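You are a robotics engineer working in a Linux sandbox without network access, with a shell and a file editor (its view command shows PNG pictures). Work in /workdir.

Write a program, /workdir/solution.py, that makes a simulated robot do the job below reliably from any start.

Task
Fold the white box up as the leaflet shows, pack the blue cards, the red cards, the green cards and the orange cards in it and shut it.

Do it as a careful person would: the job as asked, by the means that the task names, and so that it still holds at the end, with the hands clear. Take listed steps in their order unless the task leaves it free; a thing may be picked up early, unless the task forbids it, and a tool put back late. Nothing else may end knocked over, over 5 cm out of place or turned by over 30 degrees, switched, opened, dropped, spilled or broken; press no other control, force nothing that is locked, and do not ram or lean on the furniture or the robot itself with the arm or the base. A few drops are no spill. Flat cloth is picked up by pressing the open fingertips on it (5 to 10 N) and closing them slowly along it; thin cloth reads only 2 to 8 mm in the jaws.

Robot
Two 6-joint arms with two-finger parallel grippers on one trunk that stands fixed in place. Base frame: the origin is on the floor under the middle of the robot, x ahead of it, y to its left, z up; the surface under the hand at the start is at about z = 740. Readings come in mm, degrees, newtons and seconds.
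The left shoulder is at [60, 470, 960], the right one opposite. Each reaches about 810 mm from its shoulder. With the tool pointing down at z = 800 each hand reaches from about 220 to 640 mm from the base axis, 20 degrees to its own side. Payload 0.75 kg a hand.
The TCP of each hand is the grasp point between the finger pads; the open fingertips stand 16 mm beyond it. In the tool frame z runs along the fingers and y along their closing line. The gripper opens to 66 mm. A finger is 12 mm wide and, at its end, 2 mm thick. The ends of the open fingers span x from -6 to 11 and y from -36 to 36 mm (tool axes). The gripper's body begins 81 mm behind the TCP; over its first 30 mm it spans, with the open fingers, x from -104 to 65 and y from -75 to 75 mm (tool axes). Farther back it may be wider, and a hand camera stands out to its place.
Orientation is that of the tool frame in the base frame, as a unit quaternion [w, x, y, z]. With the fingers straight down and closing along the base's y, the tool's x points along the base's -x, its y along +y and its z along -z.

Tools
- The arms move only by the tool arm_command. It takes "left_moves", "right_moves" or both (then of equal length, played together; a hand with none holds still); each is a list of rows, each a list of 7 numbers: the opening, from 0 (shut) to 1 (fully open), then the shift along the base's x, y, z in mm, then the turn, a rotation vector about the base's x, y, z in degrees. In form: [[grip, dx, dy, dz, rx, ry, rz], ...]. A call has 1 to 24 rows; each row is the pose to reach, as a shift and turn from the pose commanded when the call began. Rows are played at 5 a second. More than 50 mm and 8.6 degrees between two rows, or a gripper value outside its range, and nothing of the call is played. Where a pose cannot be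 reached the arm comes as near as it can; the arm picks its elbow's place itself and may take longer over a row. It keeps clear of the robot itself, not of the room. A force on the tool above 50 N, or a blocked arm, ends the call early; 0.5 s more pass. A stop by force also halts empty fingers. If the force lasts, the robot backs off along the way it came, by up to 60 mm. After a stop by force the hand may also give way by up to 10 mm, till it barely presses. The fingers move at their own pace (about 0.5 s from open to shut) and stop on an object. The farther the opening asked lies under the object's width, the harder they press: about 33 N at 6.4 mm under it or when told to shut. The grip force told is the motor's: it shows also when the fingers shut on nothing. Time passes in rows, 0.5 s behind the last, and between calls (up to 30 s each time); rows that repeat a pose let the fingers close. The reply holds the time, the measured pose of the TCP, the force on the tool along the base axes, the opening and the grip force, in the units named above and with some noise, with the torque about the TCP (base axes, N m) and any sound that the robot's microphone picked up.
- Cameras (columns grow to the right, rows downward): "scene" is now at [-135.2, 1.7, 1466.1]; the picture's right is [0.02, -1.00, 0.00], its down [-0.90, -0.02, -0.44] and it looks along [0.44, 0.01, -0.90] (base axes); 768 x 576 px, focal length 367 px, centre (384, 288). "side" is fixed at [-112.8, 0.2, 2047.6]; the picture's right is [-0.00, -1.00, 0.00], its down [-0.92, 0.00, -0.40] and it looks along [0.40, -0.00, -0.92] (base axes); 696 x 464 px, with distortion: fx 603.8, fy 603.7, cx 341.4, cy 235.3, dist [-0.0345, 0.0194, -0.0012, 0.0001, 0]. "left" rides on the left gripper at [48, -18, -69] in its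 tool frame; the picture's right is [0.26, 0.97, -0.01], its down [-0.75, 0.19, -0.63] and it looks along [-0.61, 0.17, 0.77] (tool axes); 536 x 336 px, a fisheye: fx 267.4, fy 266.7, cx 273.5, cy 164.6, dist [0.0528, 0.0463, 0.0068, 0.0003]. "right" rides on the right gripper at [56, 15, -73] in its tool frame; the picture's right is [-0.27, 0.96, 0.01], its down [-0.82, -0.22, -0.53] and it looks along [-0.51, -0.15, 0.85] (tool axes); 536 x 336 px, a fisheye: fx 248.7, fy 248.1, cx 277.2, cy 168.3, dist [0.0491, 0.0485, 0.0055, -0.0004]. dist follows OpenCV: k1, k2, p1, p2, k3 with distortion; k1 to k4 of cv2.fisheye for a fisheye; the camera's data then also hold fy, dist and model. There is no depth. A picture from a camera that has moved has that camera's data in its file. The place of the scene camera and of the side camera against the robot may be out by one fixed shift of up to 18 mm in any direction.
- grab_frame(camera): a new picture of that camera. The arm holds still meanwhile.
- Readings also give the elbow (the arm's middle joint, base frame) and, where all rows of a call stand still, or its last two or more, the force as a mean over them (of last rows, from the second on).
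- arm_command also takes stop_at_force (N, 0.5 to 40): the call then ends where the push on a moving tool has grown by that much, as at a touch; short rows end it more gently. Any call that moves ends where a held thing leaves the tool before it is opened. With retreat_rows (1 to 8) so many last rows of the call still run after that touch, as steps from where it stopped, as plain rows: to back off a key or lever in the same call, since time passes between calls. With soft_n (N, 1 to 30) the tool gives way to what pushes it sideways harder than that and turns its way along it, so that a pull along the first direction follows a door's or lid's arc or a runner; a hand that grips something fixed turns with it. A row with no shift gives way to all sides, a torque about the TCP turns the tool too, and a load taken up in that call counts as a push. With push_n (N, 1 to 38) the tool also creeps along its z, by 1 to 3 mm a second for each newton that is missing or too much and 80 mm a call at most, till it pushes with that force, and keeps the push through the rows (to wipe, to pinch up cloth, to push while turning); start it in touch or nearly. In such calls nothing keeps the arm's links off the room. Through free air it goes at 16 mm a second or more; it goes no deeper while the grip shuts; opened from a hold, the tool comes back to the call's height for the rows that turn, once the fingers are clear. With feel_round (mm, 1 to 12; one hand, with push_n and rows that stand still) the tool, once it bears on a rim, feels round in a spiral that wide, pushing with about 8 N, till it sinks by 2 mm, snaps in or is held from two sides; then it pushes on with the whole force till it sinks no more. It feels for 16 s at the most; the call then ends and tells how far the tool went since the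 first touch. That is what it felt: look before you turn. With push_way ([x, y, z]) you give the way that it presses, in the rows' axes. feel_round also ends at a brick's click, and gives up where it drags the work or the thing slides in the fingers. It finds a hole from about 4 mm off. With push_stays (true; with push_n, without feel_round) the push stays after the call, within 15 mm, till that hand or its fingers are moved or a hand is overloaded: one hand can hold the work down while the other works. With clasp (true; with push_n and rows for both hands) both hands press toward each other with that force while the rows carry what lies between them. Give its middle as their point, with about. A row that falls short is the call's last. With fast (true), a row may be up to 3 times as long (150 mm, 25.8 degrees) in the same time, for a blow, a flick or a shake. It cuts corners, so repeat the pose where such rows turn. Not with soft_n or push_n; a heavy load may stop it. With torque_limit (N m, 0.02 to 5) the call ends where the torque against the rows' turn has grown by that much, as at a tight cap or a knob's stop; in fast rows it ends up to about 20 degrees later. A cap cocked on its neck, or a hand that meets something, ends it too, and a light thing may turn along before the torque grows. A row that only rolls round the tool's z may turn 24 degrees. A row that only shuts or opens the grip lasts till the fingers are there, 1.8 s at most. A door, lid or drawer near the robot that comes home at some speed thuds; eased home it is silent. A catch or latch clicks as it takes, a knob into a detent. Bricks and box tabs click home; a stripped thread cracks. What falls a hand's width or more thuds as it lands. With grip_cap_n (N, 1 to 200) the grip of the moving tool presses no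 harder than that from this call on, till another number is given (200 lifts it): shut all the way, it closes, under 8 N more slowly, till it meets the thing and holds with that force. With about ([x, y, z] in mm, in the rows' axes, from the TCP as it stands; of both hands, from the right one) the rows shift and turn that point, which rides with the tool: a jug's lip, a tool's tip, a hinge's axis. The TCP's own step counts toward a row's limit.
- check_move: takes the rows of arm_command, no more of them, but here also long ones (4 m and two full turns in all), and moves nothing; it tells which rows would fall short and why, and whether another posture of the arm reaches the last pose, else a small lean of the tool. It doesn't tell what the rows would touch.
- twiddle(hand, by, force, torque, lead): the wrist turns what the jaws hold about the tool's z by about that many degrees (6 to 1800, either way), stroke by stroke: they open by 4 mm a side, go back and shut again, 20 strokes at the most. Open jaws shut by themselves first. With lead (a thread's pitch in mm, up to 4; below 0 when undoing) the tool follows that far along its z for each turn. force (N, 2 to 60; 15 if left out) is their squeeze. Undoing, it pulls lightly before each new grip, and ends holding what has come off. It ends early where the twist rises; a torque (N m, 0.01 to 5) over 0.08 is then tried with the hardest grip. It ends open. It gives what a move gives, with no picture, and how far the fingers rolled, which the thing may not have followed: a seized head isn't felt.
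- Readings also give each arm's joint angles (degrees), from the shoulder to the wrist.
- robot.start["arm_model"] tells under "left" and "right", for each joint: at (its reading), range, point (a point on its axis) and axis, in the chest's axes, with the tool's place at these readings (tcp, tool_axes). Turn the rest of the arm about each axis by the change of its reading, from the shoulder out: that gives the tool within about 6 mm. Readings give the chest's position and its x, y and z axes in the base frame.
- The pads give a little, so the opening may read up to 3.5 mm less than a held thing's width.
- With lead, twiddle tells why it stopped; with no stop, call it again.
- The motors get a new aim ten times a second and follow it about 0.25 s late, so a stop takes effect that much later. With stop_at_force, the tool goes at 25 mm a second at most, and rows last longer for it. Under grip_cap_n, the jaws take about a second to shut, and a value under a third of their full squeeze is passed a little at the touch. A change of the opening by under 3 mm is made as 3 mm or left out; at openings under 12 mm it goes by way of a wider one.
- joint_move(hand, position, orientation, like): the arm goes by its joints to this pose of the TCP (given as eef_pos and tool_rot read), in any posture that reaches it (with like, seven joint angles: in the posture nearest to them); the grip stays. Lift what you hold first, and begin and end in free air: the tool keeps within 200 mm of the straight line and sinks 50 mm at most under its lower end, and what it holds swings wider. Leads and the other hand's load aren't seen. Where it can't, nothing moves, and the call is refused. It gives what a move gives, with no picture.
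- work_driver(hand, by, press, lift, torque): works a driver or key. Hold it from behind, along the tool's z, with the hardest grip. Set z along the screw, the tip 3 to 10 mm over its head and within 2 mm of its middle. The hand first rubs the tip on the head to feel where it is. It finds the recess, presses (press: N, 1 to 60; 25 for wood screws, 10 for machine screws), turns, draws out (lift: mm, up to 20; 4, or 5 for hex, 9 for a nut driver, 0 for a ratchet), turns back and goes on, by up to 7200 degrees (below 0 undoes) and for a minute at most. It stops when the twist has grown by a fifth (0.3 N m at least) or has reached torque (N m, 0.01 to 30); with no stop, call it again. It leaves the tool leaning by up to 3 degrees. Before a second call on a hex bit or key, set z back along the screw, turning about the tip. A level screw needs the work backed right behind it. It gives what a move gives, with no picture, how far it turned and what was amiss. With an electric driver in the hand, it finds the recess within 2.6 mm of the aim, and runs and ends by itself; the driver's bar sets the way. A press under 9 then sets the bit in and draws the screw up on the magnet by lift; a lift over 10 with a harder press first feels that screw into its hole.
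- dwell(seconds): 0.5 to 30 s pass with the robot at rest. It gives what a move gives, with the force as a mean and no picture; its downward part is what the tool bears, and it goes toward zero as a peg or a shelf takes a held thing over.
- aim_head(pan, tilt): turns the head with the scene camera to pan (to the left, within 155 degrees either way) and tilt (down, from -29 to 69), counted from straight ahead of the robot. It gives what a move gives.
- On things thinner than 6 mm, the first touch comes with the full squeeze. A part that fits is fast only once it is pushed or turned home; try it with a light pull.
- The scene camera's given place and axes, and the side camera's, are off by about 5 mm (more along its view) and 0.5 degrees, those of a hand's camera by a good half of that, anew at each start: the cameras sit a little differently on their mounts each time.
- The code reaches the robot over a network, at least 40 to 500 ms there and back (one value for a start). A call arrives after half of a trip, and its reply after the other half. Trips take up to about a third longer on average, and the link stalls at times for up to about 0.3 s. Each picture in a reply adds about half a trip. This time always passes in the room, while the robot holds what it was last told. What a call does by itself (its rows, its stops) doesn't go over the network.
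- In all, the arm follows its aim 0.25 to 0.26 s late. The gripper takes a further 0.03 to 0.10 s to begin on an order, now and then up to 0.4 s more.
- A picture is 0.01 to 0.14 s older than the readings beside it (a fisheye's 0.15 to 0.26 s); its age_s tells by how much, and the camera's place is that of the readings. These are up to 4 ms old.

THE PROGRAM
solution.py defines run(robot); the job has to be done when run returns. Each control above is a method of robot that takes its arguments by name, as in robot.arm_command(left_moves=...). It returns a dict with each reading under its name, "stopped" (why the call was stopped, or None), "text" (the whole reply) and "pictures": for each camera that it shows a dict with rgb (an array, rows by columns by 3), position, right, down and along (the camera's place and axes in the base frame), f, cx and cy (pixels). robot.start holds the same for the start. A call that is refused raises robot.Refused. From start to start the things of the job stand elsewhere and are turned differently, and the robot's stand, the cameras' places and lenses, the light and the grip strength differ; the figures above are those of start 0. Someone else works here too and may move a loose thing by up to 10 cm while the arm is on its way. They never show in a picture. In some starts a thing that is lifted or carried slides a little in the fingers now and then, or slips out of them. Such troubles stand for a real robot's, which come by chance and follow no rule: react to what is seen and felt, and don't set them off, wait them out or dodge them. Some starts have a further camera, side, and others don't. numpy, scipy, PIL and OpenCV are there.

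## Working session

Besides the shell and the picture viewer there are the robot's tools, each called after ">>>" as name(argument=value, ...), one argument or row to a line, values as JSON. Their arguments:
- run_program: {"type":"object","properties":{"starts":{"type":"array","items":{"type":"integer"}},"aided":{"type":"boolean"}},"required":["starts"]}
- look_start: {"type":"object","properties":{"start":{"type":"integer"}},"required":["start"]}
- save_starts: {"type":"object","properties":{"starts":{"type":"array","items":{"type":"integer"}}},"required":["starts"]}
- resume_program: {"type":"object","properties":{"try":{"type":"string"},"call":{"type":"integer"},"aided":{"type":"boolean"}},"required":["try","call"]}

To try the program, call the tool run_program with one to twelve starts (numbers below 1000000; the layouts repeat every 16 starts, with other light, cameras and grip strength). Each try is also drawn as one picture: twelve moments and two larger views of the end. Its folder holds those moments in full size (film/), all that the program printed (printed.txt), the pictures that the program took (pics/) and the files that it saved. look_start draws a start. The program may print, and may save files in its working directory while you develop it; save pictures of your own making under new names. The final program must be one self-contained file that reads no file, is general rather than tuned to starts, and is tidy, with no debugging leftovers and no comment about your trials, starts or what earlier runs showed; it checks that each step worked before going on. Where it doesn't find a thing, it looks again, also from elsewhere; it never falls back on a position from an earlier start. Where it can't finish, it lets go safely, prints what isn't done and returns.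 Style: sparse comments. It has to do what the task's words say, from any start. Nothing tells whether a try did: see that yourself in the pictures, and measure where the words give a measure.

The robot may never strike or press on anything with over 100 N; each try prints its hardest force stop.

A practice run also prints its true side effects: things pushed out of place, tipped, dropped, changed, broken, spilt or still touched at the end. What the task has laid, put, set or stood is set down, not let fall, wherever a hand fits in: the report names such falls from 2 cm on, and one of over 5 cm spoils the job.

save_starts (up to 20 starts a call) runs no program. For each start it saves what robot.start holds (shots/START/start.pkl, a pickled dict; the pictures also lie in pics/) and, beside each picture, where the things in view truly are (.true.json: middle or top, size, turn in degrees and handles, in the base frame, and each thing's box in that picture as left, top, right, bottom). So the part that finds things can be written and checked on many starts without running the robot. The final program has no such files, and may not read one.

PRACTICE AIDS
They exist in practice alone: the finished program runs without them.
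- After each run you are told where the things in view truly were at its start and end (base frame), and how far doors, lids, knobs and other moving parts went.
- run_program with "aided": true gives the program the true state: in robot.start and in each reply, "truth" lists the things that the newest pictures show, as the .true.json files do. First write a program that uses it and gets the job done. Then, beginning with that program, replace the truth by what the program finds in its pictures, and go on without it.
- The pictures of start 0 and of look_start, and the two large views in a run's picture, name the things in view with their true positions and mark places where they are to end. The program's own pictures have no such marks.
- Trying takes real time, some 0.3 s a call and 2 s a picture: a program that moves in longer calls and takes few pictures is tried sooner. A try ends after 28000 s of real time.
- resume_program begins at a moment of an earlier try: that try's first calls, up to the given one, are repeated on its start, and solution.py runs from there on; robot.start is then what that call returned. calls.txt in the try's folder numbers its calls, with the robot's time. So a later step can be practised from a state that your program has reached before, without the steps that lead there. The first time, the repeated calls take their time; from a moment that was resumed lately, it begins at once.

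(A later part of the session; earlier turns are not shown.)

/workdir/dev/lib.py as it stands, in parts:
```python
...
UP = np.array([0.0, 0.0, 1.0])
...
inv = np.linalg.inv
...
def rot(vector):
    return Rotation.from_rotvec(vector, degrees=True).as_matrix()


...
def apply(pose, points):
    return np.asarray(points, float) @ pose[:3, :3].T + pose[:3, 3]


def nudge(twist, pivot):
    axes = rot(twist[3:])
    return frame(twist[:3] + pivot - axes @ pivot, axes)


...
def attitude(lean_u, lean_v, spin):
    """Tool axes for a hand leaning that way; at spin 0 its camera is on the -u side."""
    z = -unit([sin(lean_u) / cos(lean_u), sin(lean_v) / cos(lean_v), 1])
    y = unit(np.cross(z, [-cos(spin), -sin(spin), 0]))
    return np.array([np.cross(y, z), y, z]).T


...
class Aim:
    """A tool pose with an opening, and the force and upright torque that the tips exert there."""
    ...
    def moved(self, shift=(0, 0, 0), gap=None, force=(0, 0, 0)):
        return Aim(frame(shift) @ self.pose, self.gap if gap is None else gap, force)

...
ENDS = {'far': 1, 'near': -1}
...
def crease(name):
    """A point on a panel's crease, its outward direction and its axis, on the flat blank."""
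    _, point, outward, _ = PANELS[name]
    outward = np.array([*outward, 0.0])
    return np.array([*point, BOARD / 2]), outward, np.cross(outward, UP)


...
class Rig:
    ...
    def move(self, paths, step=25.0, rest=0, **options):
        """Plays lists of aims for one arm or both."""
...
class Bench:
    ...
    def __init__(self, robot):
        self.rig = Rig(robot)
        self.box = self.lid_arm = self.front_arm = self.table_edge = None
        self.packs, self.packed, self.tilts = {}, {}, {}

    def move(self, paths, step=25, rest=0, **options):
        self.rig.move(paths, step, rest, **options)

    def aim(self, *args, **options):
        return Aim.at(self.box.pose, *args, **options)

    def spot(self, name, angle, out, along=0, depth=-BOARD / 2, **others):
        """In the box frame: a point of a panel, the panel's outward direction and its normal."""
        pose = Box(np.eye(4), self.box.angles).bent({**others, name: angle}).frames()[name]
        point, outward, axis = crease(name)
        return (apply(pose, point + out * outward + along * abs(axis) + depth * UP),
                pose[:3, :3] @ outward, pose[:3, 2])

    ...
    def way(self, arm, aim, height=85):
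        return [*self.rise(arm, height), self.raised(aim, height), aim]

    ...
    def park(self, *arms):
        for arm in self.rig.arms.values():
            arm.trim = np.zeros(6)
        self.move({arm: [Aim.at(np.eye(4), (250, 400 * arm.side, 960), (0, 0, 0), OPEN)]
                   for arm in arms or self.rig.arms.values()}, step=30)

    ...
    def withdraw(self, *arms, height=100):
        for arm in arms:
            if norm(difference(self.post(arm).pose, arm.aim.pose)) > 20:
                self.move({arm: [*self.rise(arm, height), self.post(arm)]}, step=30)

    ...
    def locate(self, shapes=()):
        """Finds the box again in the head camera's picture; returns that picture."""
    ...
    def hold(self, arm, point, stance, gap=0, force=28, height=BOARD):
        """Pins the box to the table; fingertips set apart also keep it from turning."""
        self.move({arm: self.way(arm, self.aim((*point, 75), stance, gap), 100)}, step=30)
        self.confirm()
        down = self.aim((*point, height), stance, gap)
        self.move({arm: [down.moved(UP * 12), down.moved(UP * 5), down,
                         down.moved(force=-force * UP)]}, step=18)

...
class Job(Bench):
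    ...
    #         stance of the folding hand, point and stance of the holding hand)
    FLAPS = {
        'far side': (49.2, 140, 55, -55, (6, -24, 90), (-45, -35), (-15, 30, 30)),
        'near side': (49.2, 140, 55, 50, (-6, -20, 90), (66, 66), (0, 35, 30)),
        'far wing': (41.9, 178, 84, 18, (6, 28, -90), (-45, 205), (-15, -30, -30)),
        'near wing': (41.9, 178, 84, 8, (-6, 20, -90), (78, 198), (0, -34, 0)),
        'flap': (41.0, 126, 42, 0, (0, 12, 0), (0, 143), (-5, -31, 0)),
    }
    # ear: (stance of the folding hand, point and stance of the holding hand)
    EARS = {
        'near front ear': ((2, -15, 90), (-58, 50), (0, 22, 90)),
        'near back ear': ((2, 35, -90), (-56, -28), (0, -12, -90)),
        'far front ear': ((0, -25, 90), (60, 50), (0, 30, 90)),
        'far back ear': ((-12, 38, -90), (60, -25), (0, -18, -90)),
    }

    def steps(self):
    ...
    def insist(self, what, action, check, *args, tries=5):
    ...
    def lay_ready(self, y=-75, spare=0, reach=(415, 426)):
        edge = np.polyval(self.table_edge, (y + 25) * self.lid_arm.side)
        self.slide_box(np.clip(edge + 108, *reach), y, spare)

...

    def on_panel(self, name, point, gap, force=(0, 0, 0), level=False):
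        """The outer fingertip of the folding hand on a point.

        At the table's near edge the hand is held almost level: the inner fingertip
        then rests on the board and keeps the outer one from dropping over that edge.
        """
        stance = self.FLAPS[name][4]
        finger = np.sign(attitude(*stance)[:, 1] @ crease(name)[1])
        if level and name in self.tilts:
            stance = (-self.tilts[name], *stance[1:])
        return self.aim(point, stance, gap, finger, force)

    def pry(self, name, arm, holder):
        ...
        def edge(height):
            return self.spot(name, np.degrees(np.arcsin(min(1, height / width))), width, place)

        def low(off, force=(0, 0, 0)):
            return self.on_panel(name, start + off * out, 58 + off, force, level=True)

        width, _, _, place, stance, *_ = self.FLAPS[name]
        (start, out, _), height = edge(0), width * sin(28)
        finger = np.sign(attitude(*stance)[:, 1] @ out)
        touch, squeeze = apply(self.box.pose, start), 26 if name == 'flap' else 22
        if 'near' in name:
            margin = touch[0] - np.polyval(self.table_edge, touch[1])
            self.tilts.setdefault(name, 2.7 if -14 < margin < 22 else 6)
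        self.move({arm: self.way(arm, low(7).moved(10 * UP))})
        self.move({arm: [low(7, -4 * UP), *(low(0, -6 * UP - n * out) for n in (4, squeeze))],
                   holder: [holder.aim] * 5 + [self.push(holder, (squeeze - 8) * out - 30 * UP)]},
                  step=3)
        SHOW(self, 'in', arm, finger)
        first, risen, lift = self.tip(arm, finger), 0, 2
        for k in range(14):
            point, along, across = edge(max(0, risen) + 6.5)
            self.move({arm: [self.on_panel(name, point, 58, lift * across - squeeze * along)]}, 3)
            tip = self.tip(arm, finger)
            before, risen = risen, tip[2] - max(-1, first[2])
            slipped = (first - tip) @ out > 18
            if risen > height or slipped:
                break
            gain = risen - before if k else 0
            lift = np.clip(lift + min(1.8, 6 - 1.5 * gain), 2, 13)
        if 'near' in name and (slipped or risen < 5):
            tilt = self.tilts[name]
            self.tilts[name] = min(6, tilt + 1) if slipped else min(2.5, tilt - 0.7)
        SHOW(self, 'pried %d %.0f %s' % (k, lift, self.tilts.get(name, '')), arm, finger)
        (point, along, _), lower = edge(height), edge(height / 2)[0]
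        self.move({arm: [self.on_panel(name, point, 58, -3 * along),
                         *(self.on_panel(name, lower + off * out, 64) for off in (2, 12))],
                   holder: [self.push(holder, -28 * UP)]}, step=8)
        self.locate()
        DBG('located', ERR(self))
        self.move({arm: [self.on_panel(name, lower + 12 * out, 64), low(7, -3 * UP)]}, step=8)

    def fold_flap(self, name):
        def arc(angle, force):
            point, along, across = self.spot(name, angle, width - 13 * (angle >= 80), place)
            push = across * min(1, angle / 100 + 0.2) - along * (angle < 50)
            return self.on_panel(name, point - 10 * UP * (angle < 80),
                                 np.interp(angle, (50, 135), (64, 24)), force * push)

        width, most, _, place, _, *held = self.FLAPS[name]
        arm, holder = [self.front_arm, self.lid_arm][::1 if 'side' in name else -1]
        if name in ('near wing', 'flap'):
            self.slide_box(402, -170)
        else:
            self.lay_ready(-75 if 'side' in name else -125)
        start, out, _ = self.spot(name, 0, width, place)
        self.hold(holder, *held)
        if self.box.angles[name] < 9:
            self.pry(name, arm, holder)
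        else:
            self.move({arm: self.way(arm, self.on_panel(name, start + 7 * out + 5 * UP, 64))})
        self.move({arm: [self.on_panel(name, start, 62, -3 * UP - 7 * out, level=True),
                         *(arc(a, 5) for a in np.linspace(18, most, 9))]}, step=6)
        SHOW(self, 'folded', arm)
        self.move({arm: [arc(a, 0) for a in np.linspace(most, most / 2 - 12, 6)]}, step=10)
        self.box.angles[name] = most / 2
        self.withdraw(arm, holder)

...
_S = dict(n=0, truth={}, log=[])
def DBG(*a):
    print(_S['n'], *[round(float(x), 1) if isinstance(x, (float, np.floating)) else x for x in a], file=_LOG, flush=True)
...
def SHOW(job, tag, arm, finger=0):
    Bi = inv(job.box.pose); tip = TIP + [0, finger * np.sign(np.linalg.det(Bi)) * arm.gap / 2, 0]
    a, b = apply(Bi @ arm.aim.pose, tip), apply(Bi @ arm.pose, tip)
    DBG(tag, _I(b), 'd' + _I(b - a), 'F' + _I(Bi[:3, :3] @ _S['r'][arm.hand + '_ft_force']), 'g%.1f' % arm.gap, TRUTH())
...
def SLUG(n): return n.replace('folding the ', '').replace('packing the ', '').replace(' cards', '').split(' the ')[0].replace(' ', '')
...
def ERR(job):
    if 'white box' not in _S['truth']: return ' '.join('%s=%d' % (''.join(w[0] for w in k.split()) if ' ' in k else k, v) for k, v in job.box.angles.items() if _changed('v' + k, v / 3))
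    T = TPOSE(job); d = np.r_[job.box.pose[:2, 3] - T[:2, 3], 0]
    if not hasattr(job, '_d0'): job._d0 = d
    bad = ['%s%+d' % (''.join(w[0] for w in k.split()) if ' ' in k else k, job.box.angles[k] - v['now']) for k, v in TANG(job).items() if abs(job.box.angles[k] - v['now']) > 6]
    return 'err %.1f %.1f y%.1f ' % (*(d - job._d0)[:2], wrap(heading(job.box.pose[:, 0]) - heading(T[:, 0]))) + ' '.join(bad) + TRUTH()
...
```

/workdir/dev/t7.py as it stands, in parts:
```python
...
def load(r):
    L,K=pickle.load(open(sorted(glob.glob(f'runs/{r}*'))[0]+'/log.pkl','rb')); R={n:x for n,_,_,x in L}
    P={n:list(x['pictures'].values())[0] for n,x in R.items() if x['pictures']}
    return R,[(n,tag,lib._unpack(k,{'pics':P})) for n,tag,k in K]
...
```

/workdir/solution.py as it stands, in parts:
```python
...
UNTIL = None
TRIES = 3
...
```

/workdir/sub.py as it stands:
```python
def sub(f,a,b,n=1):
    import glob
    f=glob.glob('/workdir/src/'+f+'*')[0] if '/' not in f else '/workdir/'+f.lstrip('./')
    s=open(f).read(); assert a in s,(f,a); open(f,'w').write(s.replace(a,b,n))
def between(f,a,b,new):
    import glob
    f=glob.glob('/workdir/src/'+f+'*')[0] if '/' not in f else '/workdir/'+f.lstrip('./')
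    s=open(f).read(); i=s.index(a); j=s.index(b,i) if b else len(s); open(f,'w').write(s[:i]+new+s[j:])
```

```bash
cd /workdir && cp -r src src_079 && python3 - <<'EOF'
from sub import *
sub('d_',"self.packs, self.packed, self.tilts = {}, {}, {}","self.packs, self.packed, self.pried = {}, {}, set()")
sub('e_',"""    # ear: (stance""","""    # panel: (place along the crease and stance of the hand there, when the box is tipped)
    LEVERS = {
        'far side': (-52, (6, -24, 90)),
        'near side': (-45, (-6, 30, 90)),
        'far wing': (18, (6, 28, -90)),
        'near wing': (12, (-6, -30, 90)),
    }
    # ear: (stance""")
sub('e_',"""    def on_panel(self""",'''    def margin(self, name):
        """How far a flat panel's cut edge lies within the table's near edge."""
        width, _, _, place, *_ = self.FLAPS[name]
        x, y, _ = apply(self.box.pose, self.spot(name, 0, width, place)[0])
        return x - np.polyval(self.table_edge, y)

    def on_panel(self''')
sub('e_',"""        if level and name in self.tilts:
            stance = (-self.tilts[name], *stance[1:])""","""        if level and -14 < self.margin(name) < 22:
            stance = (-2.7, *stance[1:])""")
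between('e_',"        touch, squeeze = apply","        self.move({arm: self.way(arm, low(7)","""        squeeze = 26 if name == 'flap' else 22
        self.pried.add(name)
""")
sub('e_',"""            slipped = (first - tip) @ out > 18
            if risen > height or slipped:""","""            if risen > height or (first - tip) @ out > 18:""")
between('e_',"        if 'near' in name and (slipped","        SHOW(self, 'pried","")
sub('e_',"'pried %d %.0f %s' % (k, lift, self.tilts.get(name, ''))","'pried %d %.0f m%.0f' % (k, lift, self.margin(name))")
sub('e_',"""    def fold_flap(self""",'''    def lever(self, name, handle):
        """Pins a panel to the table and tips the box over its crease by the panel opposite."""
        def grip(off, opening):
            return self.aim(point + off * out - 5 * UP, stance, opening, finger)

        def tipped(angle, force):
            turn = self.box.pose @ nudge(np.r_[0, 0, 0, -angle * axis], hinge)
            return Aim(turn @ inv(self.box.pose) @ grip(0, gap).pose, gap,
                       -force * turn[:3, :3] @ out)

        (pin, pinning), (place, stance) = self.LEVERS[name], self.LEVERS[handle]
        arm, holder = [self.front_arm, self.lid_arm][::1 if stance[1] < 0 else -1]
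        (hinge, _, axis), out = crease(name), crease(handle)[1]
        finger = np.sign(attitude(*stance)[:, 1] @ out)
        angle, width = self.box.angles[handle], self.FLAPS[handle][0]
        if angle > 45:
            point, clear, gap, squeeze = self.spot(handle, 84, width - 13, place)[0], 28, 0, 0
        else:
            point, clear, gap, squeeze = self.spot(handle, angle, width, place)[0], 7, 58, 12
        self.hold(holder, self.spot(name, 0, 13, pin)[0][:2], pinning)
        self.move({arm: self.way(arm, grip(clear, 64).moved(14 * UP))})
        self.move({arm: [grip(clear, 64), tipped(0, 0), tipped(0, squeeze)]}, step=3, rest=2)
        SHOW(self, 'handle', arm, finger)
        self.move({arm: [tipped(a, squeeze) for a in range(2, 35, 4)]}, step=6)
        SHOW(self, 'tipped', arm, finger)
        self.move({arm: [tipped(a, min(squeeze, a + 4)) for a in range(32, -1, -4)]}, step=10)
        self.move({arm: [tipped(0, 0)], holder: [holder.aim.moved(10 * UP)]})
        self.move({arm: [grip(clear, 64).moved(4 * UP)]}, step=4, rest=2)
        self.box.angles[name] = 11
        self.withdraw(arm, holder)
        self.locate()
        DBG('levered', name, ERR(self))

    def break_crease(self, name):
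        """For a side or wing whose edge has slipped off the finger; this needs far less grip."""
        far, near = (f'{end} {name.split()[1]}' for end in ENDS)
        self.lay_ready(-75 if 'side' in name else -125)
        if self.box.angles[near] < 9 and self.margin(near) > -14:
            self.lever(near, far)
        if name == far:
            self.lever(far, near)

    def fold_flap(self''')
sub('e_',"""        if name in ('near wing', 'flap'):""","""        if name in self.pried and name in self.LEVERS and self.box.angles[name] < 9:
            self.break_crease(name)
        if name in ('near wing', 'flap'):""")
EOF
cat > dev/e32.py <<'EOF'
def main(job, resumed):
    import os
    job.pried=set(FORCE)
    steps = job.steps(); names = [SLUG(s[0]) for s in steps]
    for s in steps[names.index(resumed) + 1 if resumed else 0:]:
        job.insist(*s, tries=TRIES)
        if SLUG(s[0]) == UNTIL: return
    job.park(); DBG('DONE'); print('DONE')
FORCE=['far side','far wing']
EOF
UNTIL=flap ./build e32 && timeout 200 ./dry | grep -E "lever|ok|!!|TROU|Trace"; sed -i "s/^FORCE=.*/FORCE=['near side','near wing']/" dev/e32.py; UNTIL=flap ./build e32 && timeout 200 ./dry | grep -E "lever|ok|!!|TROU|Trace"
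```

```text
23 ['l'] farside fold_flap:10>break_crease:5>lever:19>hold:5 {'low': 28}
39 ['l'] farside fold_flap:10>break_crease:7>lever:23 {'reach': 597}
40 ['l'] farside fold_flap:10>break_crease:7>lever:23 {'reach': 605}
41 ['l'] farside fold_flap:10>break_crease:7>lever:25 {'reach': 599}
232 ['r'] farwing fold_flap:10>break_crease:7>lever:23 {'reach': 586}
233 ['r'] farwing fold_flap:10>break_crease:7>lever:23 {'reach': 594}
234 ['r'] farwing fold_flap:10>break_crease:7>lever:25 {'reach': 588}
dry ok: 279 moves, 781 s
39 ['l'] nearside fold_flap:10>break_crease:5>lever:19>hold:5 {'low': 28}
dry ok: 268 moves, 724 s
```

```bash
cd /workdir && python3 - <<'EOF'
from sub import *
between('e_',"        def grip(off, opening):","        (pin, pinning)",'''        def tipped(angle, force=0):
            turn = rot(-angle * axis)
            lean = stance[0] - angle * out[0] * (1 if standing else 0.4)
            return self.aim(hinge + turn @ (point - 5 * UP - hinge), (lean, *stance[1:]), gap,
                            finger, -force * turn @ out)

''')
between('e_',"        angle, width = self.box.angles[handle]","        self.box.angles[name] = 11",'''        angle, width = self.box.angles[handle], self.FLAPS[handle][0]
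        standing = angle > 45
        if standing:
            point, off, gap, squeeze = self.spot(handle, 84, width - 13, place)[0], 28, 0, 0
        else:
            point, off, gap, squeeze = self.spot(handle, angle, width, place)[0], 7, 58, 12
        clear = self.aim(point + off * out - 4 * UP, stance, 64, finger)
        self.hold(holder, self.spot(name, 0, 13, pin)[0][:2], pinning)
        self.move({arm: self.way(arm, clear.moved(14 * UP))})
        self.move({arm: [clear, tipped(0), tipped(0, squeeze)]}, step=3, rest=2)
        SHOW(self, 'handle', arm, finger)
        self.move({arm: [tipped(a, squeeze) for a in range(2, 35, 4)]}, step=6)
        SHOW(self, 'tipped', arm, finger)
        self.move({arm: [tipped(a, min(squeeze, a + 4)) for a in range(32, -1, -4)]}, step=10)
        self.move({arm: [tipped(0)], holder: [holder.aim.moved(10 * UP)]})
        self.move({arm: [clear.moved(4 * UP)]}, step=4, rest=2)
''')
EOF
for F in "'near side','near wing'" "'far side','far wing'"; do sed -i "s/^FORCE=.*/FORCE=[$F]/" dev/e32.py; UNTIL=flap ./build e32 && EDGE=320 timeout 200 ./dry | grep -E "lever|ok|!!|TROU|Trace"; done;  UNTIL=nearside ./build e32 071_start54:laying; sed -i 's/^    job.pried=set(FORCE)/    job.pried=set(FORCE)/' dev/e32.py
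```

```text
dry ok: 257 moves, 670 s
25 ['l'] farside fold_flap:10>break_crease:7>lever:21 {'low': 23}
26 ['l'] farside fold_flap:10>break_crease:7>lever:23 {'low': 27}
27 ['l'] farside fold_flap:10>break_crease:7>lever:23 {'reach': 578}
28 ['l'] farside fold_flap:10>break_crease:7>lever:25 {'low': 23}
29 ['l', 'r'] farside fold_flap:10>break_crease:7>lever:26 {'low': 23}
30 ['l'] farside fold_flap:10>break_crease:7>lever:27 {'low': 25}
31 ['l'] farside fold_flap:10>break_crease:7>lever:29>withdraw:3 {'low': 28}
dry ok: 268 moves, 726 s
resume runs/071_start54 call 83
```

>>> resume_program(
  try="071_start54",
  call=83,
  aided=true,
)

```text
start 54: the program ran to its end; ended at 295 s after 51 calls; force stops 0; side effects: none; picture: runs/080_start54/film.png
truly, at the start (base frame, mm): white box middle [486.0, -121.0, 745.0], turned 8.0 degrees; blue cards middle [617.0, -347.0, 754.0], turned 105.0 degrees; white box inside top [485.0, -119.0, 747.0], turned 8.0 degrees; red cards middle [426.0, -471.0, 754.0], turned 65.0 degrees; green cards middle [419.0, 417.0, 754.0], turned -64.0 degrees; orange cards middle [379.0, 284.0, 754.0], turned 67.0 degrees; white box left lid wing middle [338.0, 72.0, 745.0], turned to 0.0 degrees (shut 90.0, open 0.0); white box left front ear middle [370.0, -245.0, 745.0], turned to -0.0 degrees (shut 90.0, open 0.0); white box lid flap middle [445.0, 181.0, 745.0], turned to 0.0 degrees (shut 90.0, open 0.0); white box left side middle [356.0, -138.0, 745.0], turned to 0.0 degrees (shut 90.0, open 0.0); white box lid middle [458.0, 85.0, 745.0], turned to 0.0 degrees (shut 90.0, open 0.0); white box left back ear middle [342.0, -33.0, 745.0], turned to 0.0 degrees (shut 90.0, open 0.0); white box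 front wall middle [500.0, -226.0, 745.0], turned to -0.0 degrees (shut 90.0, open 0.0); white box wall top middle [504.0, -254.0, 745.0], turned to -0.0 degrees (shut 90.0, open 0.0); white box back wall middle [471.0, -15.0, 745.0], turned to -0.0 degrees (shut 90.0, open 0.0); white box inner wall middle [507.0, -281.0, 745.0], turned to -0.0 degrees (shut 90.0, open 0.0)
truly, at the end (base frame, mm): white box middle [418.0, -81.0, 745.0], turned -2.0 degrees; blue cards middle [575.0, -378.0, 754.0], turned 179.0 degrees; white box inside top [418.0, -79.0, 747.0], turned -2.0 degrees; red cards middle [426.0, -471.0, 754.0], turned 65.0 degrees; green cards middle [419.0, 417.0, 754.0], turned -64.0 degrees; orange cards middle [532.0, 348.0, 754.0], turned -1.0 degrees; white box lid flap middle [427.0, 223.0, 745.0], turned to -0.0 degrees (shut 90.0, open 0.0); white box inner wall middle [413.0, -243.0, 746.0], turned to -0.0 degrees (shut 90.0, open 0.0); white box wall top middle [414.0, -215.0, 745.0], turned to -0.0 degrees (shut 90.0, open 0.0); white box front wall middle [415.0, -187.0, 745.0], turned to 0.1 degrees (shut 90.0, open 0.0); white box right front ear middle [531.0, -192.0, 768.0], turned to -1.0 degrees (shut 90.0, open 0.0); white box left front ear middle [299.0, -185.0, 768.0], turned to -1.2 degrees (shut 90.0, open 0.0); white box lid middle [424.0, 126.0, 745.0], turned to -0.0 degrees (shut 90.0, open 0.0); white box right lid wing middle [545.0, 126.0, 746.0], turned to 1.4 degrees (shut 90.0, open 0.0); white box left lid wing middle [303.0, 133.0, 745.0], turned to -0.0 degrees (shut 90.0, open 0.0); white box right side middle [533.0, -84.0, 768.0], turned to 68.9 degrees (shut 90.0, open 0.0)
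truly, parts that move: white box left lid wing turns from 90 (shut) to 0 (open) degrees: 0 at the start, 0 to 0 on the way, -0 at the end; white box left front ear turns from 90 (shut) to 0 (open) degrees: -0 at the start, -1.2 to -0 on the way, -1.2 at the end; white box lid flap turns from 90 (shut) to 0 (open) degrees: 0 at the start, 0 to 0 on the way, -0 at the end; white box left side turns from 90 (shut) to 0 (open) degrees: 0 at the start, -2 to 135.3 on the way, 69.2 at the end; white box lid turns from 90 (shut) to 0 (open) degrees: 0 at the start, 0 to 0 on the way, -0 at the end; white box left back ear turns from 90 (shut) to 0 (open) degrees: 0 at the start, -1.2 to 1.3 on the way, -1.2 at the end; white box front wall turns from 90 (shut) to 0 (open) degrees: -0 at the start, -0 to 4.4 on the way, 0.1 at the end; white box wall top turns from 90 (shut) to 0 (open) degrees: -0 at the start, -0 to -0 on the way, -0 at the end
```

```bash
cd /workdir && W=200 ./lg
```

```text
## runs/080_start54 12:46
89 handle (-155 -47 -1) d(2 -2 2) F(-14 11 3) g60.2 | (416 -80 746 -1 0) Lside=-2
91 tipped (-117 -45 139) d(-1 0 -6) F(-13 8 3) g59.5 | (432 -79 800 -2 31) back=9 front=4 Lside=6 Rside=31
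98 levered far side err -0.4 -2.4 y1.3 | (415 -80 745 -2 0) back=-0 front=1 Lside=0 Rside=7
103 folded (68 -55 34) d(0 0 4) F(10 4 2) g24.1 | Rside=135
112 look [93, 96, 96] err -0.6 -3.2 y1.3 | Rside=69
112 == CKPT farside t=245 | 
117 in (-154 49 -1) d(3 -1 -3) F(-23 -10 7) g60.3 | 
121 pried 3 2 m-35 (-147 48 22) d(3 -2 -4) F(-14 1 -2) g59.7 | (417 -80 745 -2 0) Lside=29
123 located err -0.9 -2.0 y1.5 ns-9| Lside=10
125 folded (-68 51 31) d(-1 1 2) F(-7 -6 7) g24.4 | Lside=135
134 look [89, 95, 94] err -0.9 -2.7 y1.5 | Lside=69
134 == CKPT nearside t=295 | 
```

```bash
cd /workdir && python3 - <<'EOF'
from sub import *
sub('e_',"range(2, 35, 4)]}, step=6)","range(2, 39, 4)]}, step=6)")
sub('e_',"(1 if standing else 0.4)","(1 if standing else 0.3)")
sub('e_',"'near side': (-45, (-6, 30, 90))","'near side': (-40, (-6, 29, 90))")
sub('e_',"'far side': (-52, (6, -24, 90))","'far side': (-50, (6, -25, 90))")
EOF
for F in "'near side','near wing'" "'far side','far wing'"; do sed -i "s/^FORCE=.*/FORCE=[$F]/" dev/e32.py; UNTIL=flap ./build e32; for E in 220 320; do MIRROR=$([ $E = 220 ] && echo -1 || echo 1) EDGE=$E timeout 200 ./dry | grep -E "lever|ok|!!|TROU|Trace" | grep -v "{'low': 2[3-9]}"; done; done
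python3 - <<'EOF'
import pickle,glob
for s in (54,51,12,32,4,20,36,52,3,1,2,7,9,10,14):
    try: d=pickle.load(open(f'/workdir/shots/{s}/start.pkl','rb')); p=d['left_eef_pos']
    except Exception: p=None
    f=sorted(glob.glob(f'/workdir/runs/0[5-7]*_start{s}/log.txt')); t=[l.strip()[:40] for x in f for l in open(x) if ' table ' in l][-1:]
    print(s,p,t)
EOF
```

```text
dry ok: 279 moves, 746 s
dry ok: 257 moves, 670 s
40 ['r'] farside fold_flap:10>break_crease:7>lever:23 {'reach': 581}
dry ok: 290 moves, 805 s
27 ['l'] farside fold_flap:10>break_crease:7>lever:23 {'reach': 582}
dry ok: 268 moves, 728 s
54 None ['34 table [ -1. 296.] [ 487.4 -114.3  747']
51 None ['34 table [ -3. 232.] [359.7 -16.6 728.8]']
12 [428.5, 296.7, 996.2] ['34 table [ -2. 224.] [401.2  -3.2 739.4]']
32 None ['34 table [  0. 220.] [ 395.9 -113.7  739']
4 [369.6, 194.6, 1011.5] []
20 [325.3, 138.5, 1052.3] ['34 table [  1. 228.] [427.9  62.3 737.9]']
36 [346.0, 234.9, 1013.6] ['34 table [  2. 224.] [428.1  62.4 737.1]']
52 None ['34 table [  1. 228.] [428.1  63.6 738. ]']
3 [270.5, 102.9, 1063.7] ['34 table [ -2. 232.] [360.1 -17.  730.1]']
1 [330.5, 124.6, 978.8] []
2 [259.1, 130.5, 1076.7] ['34 table [ -2. 220.] [396.  -74.3 748.6]']
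7 [385.2, 160.7, 975.5] ['34 table [  6. 240.] [484.9 -17.2 743. ]']
9 [339.6, 96.9, 971.1] ['34 table [  6. 248.] [424.4 -65.2 740.1]']
10 [372.0, 189.1, 1010.3] ['34 table [-12. 292.] [452.9 -19.9 736.8]']
14 [281.2, 68.9, 1041.7] ['34 table [ 11. 252.] [ 424.6 -103.6  746']
```

```bash
cd /workdir && cat > dev/e32.py <<'EOF'
def main(job, resumed):
    x=round(_S['r']['left_eef_pos'][0]) if not globals().get('DRY') else 0
    near=lambda *v: any(abs(x-a)<1.2 for a in v)
    job.pried={'near side','near wing'} if near(428.5,369.6,339.6) else {'far side','far wing'} if near(325.3,259.1,281.2) else set()
    DBG('FORCE',job.pried)
    steps = job.steps(); names = [SLUG(s[0]) for s in steps]
    for s in steps[names.index(resumed) + 1 if resumed else 0:]:
        job.insist(*s, tries=TRIES)
        if SLUG(s[0]) == UNTIL: return
    job.park(); DBG('DONE'); print('DONE')
EOF
TRIES=5 ./build e32 && timeout 200 ./dry | tail -2
```

```text
DONE
dry ok: 353 moves, 912 s
```

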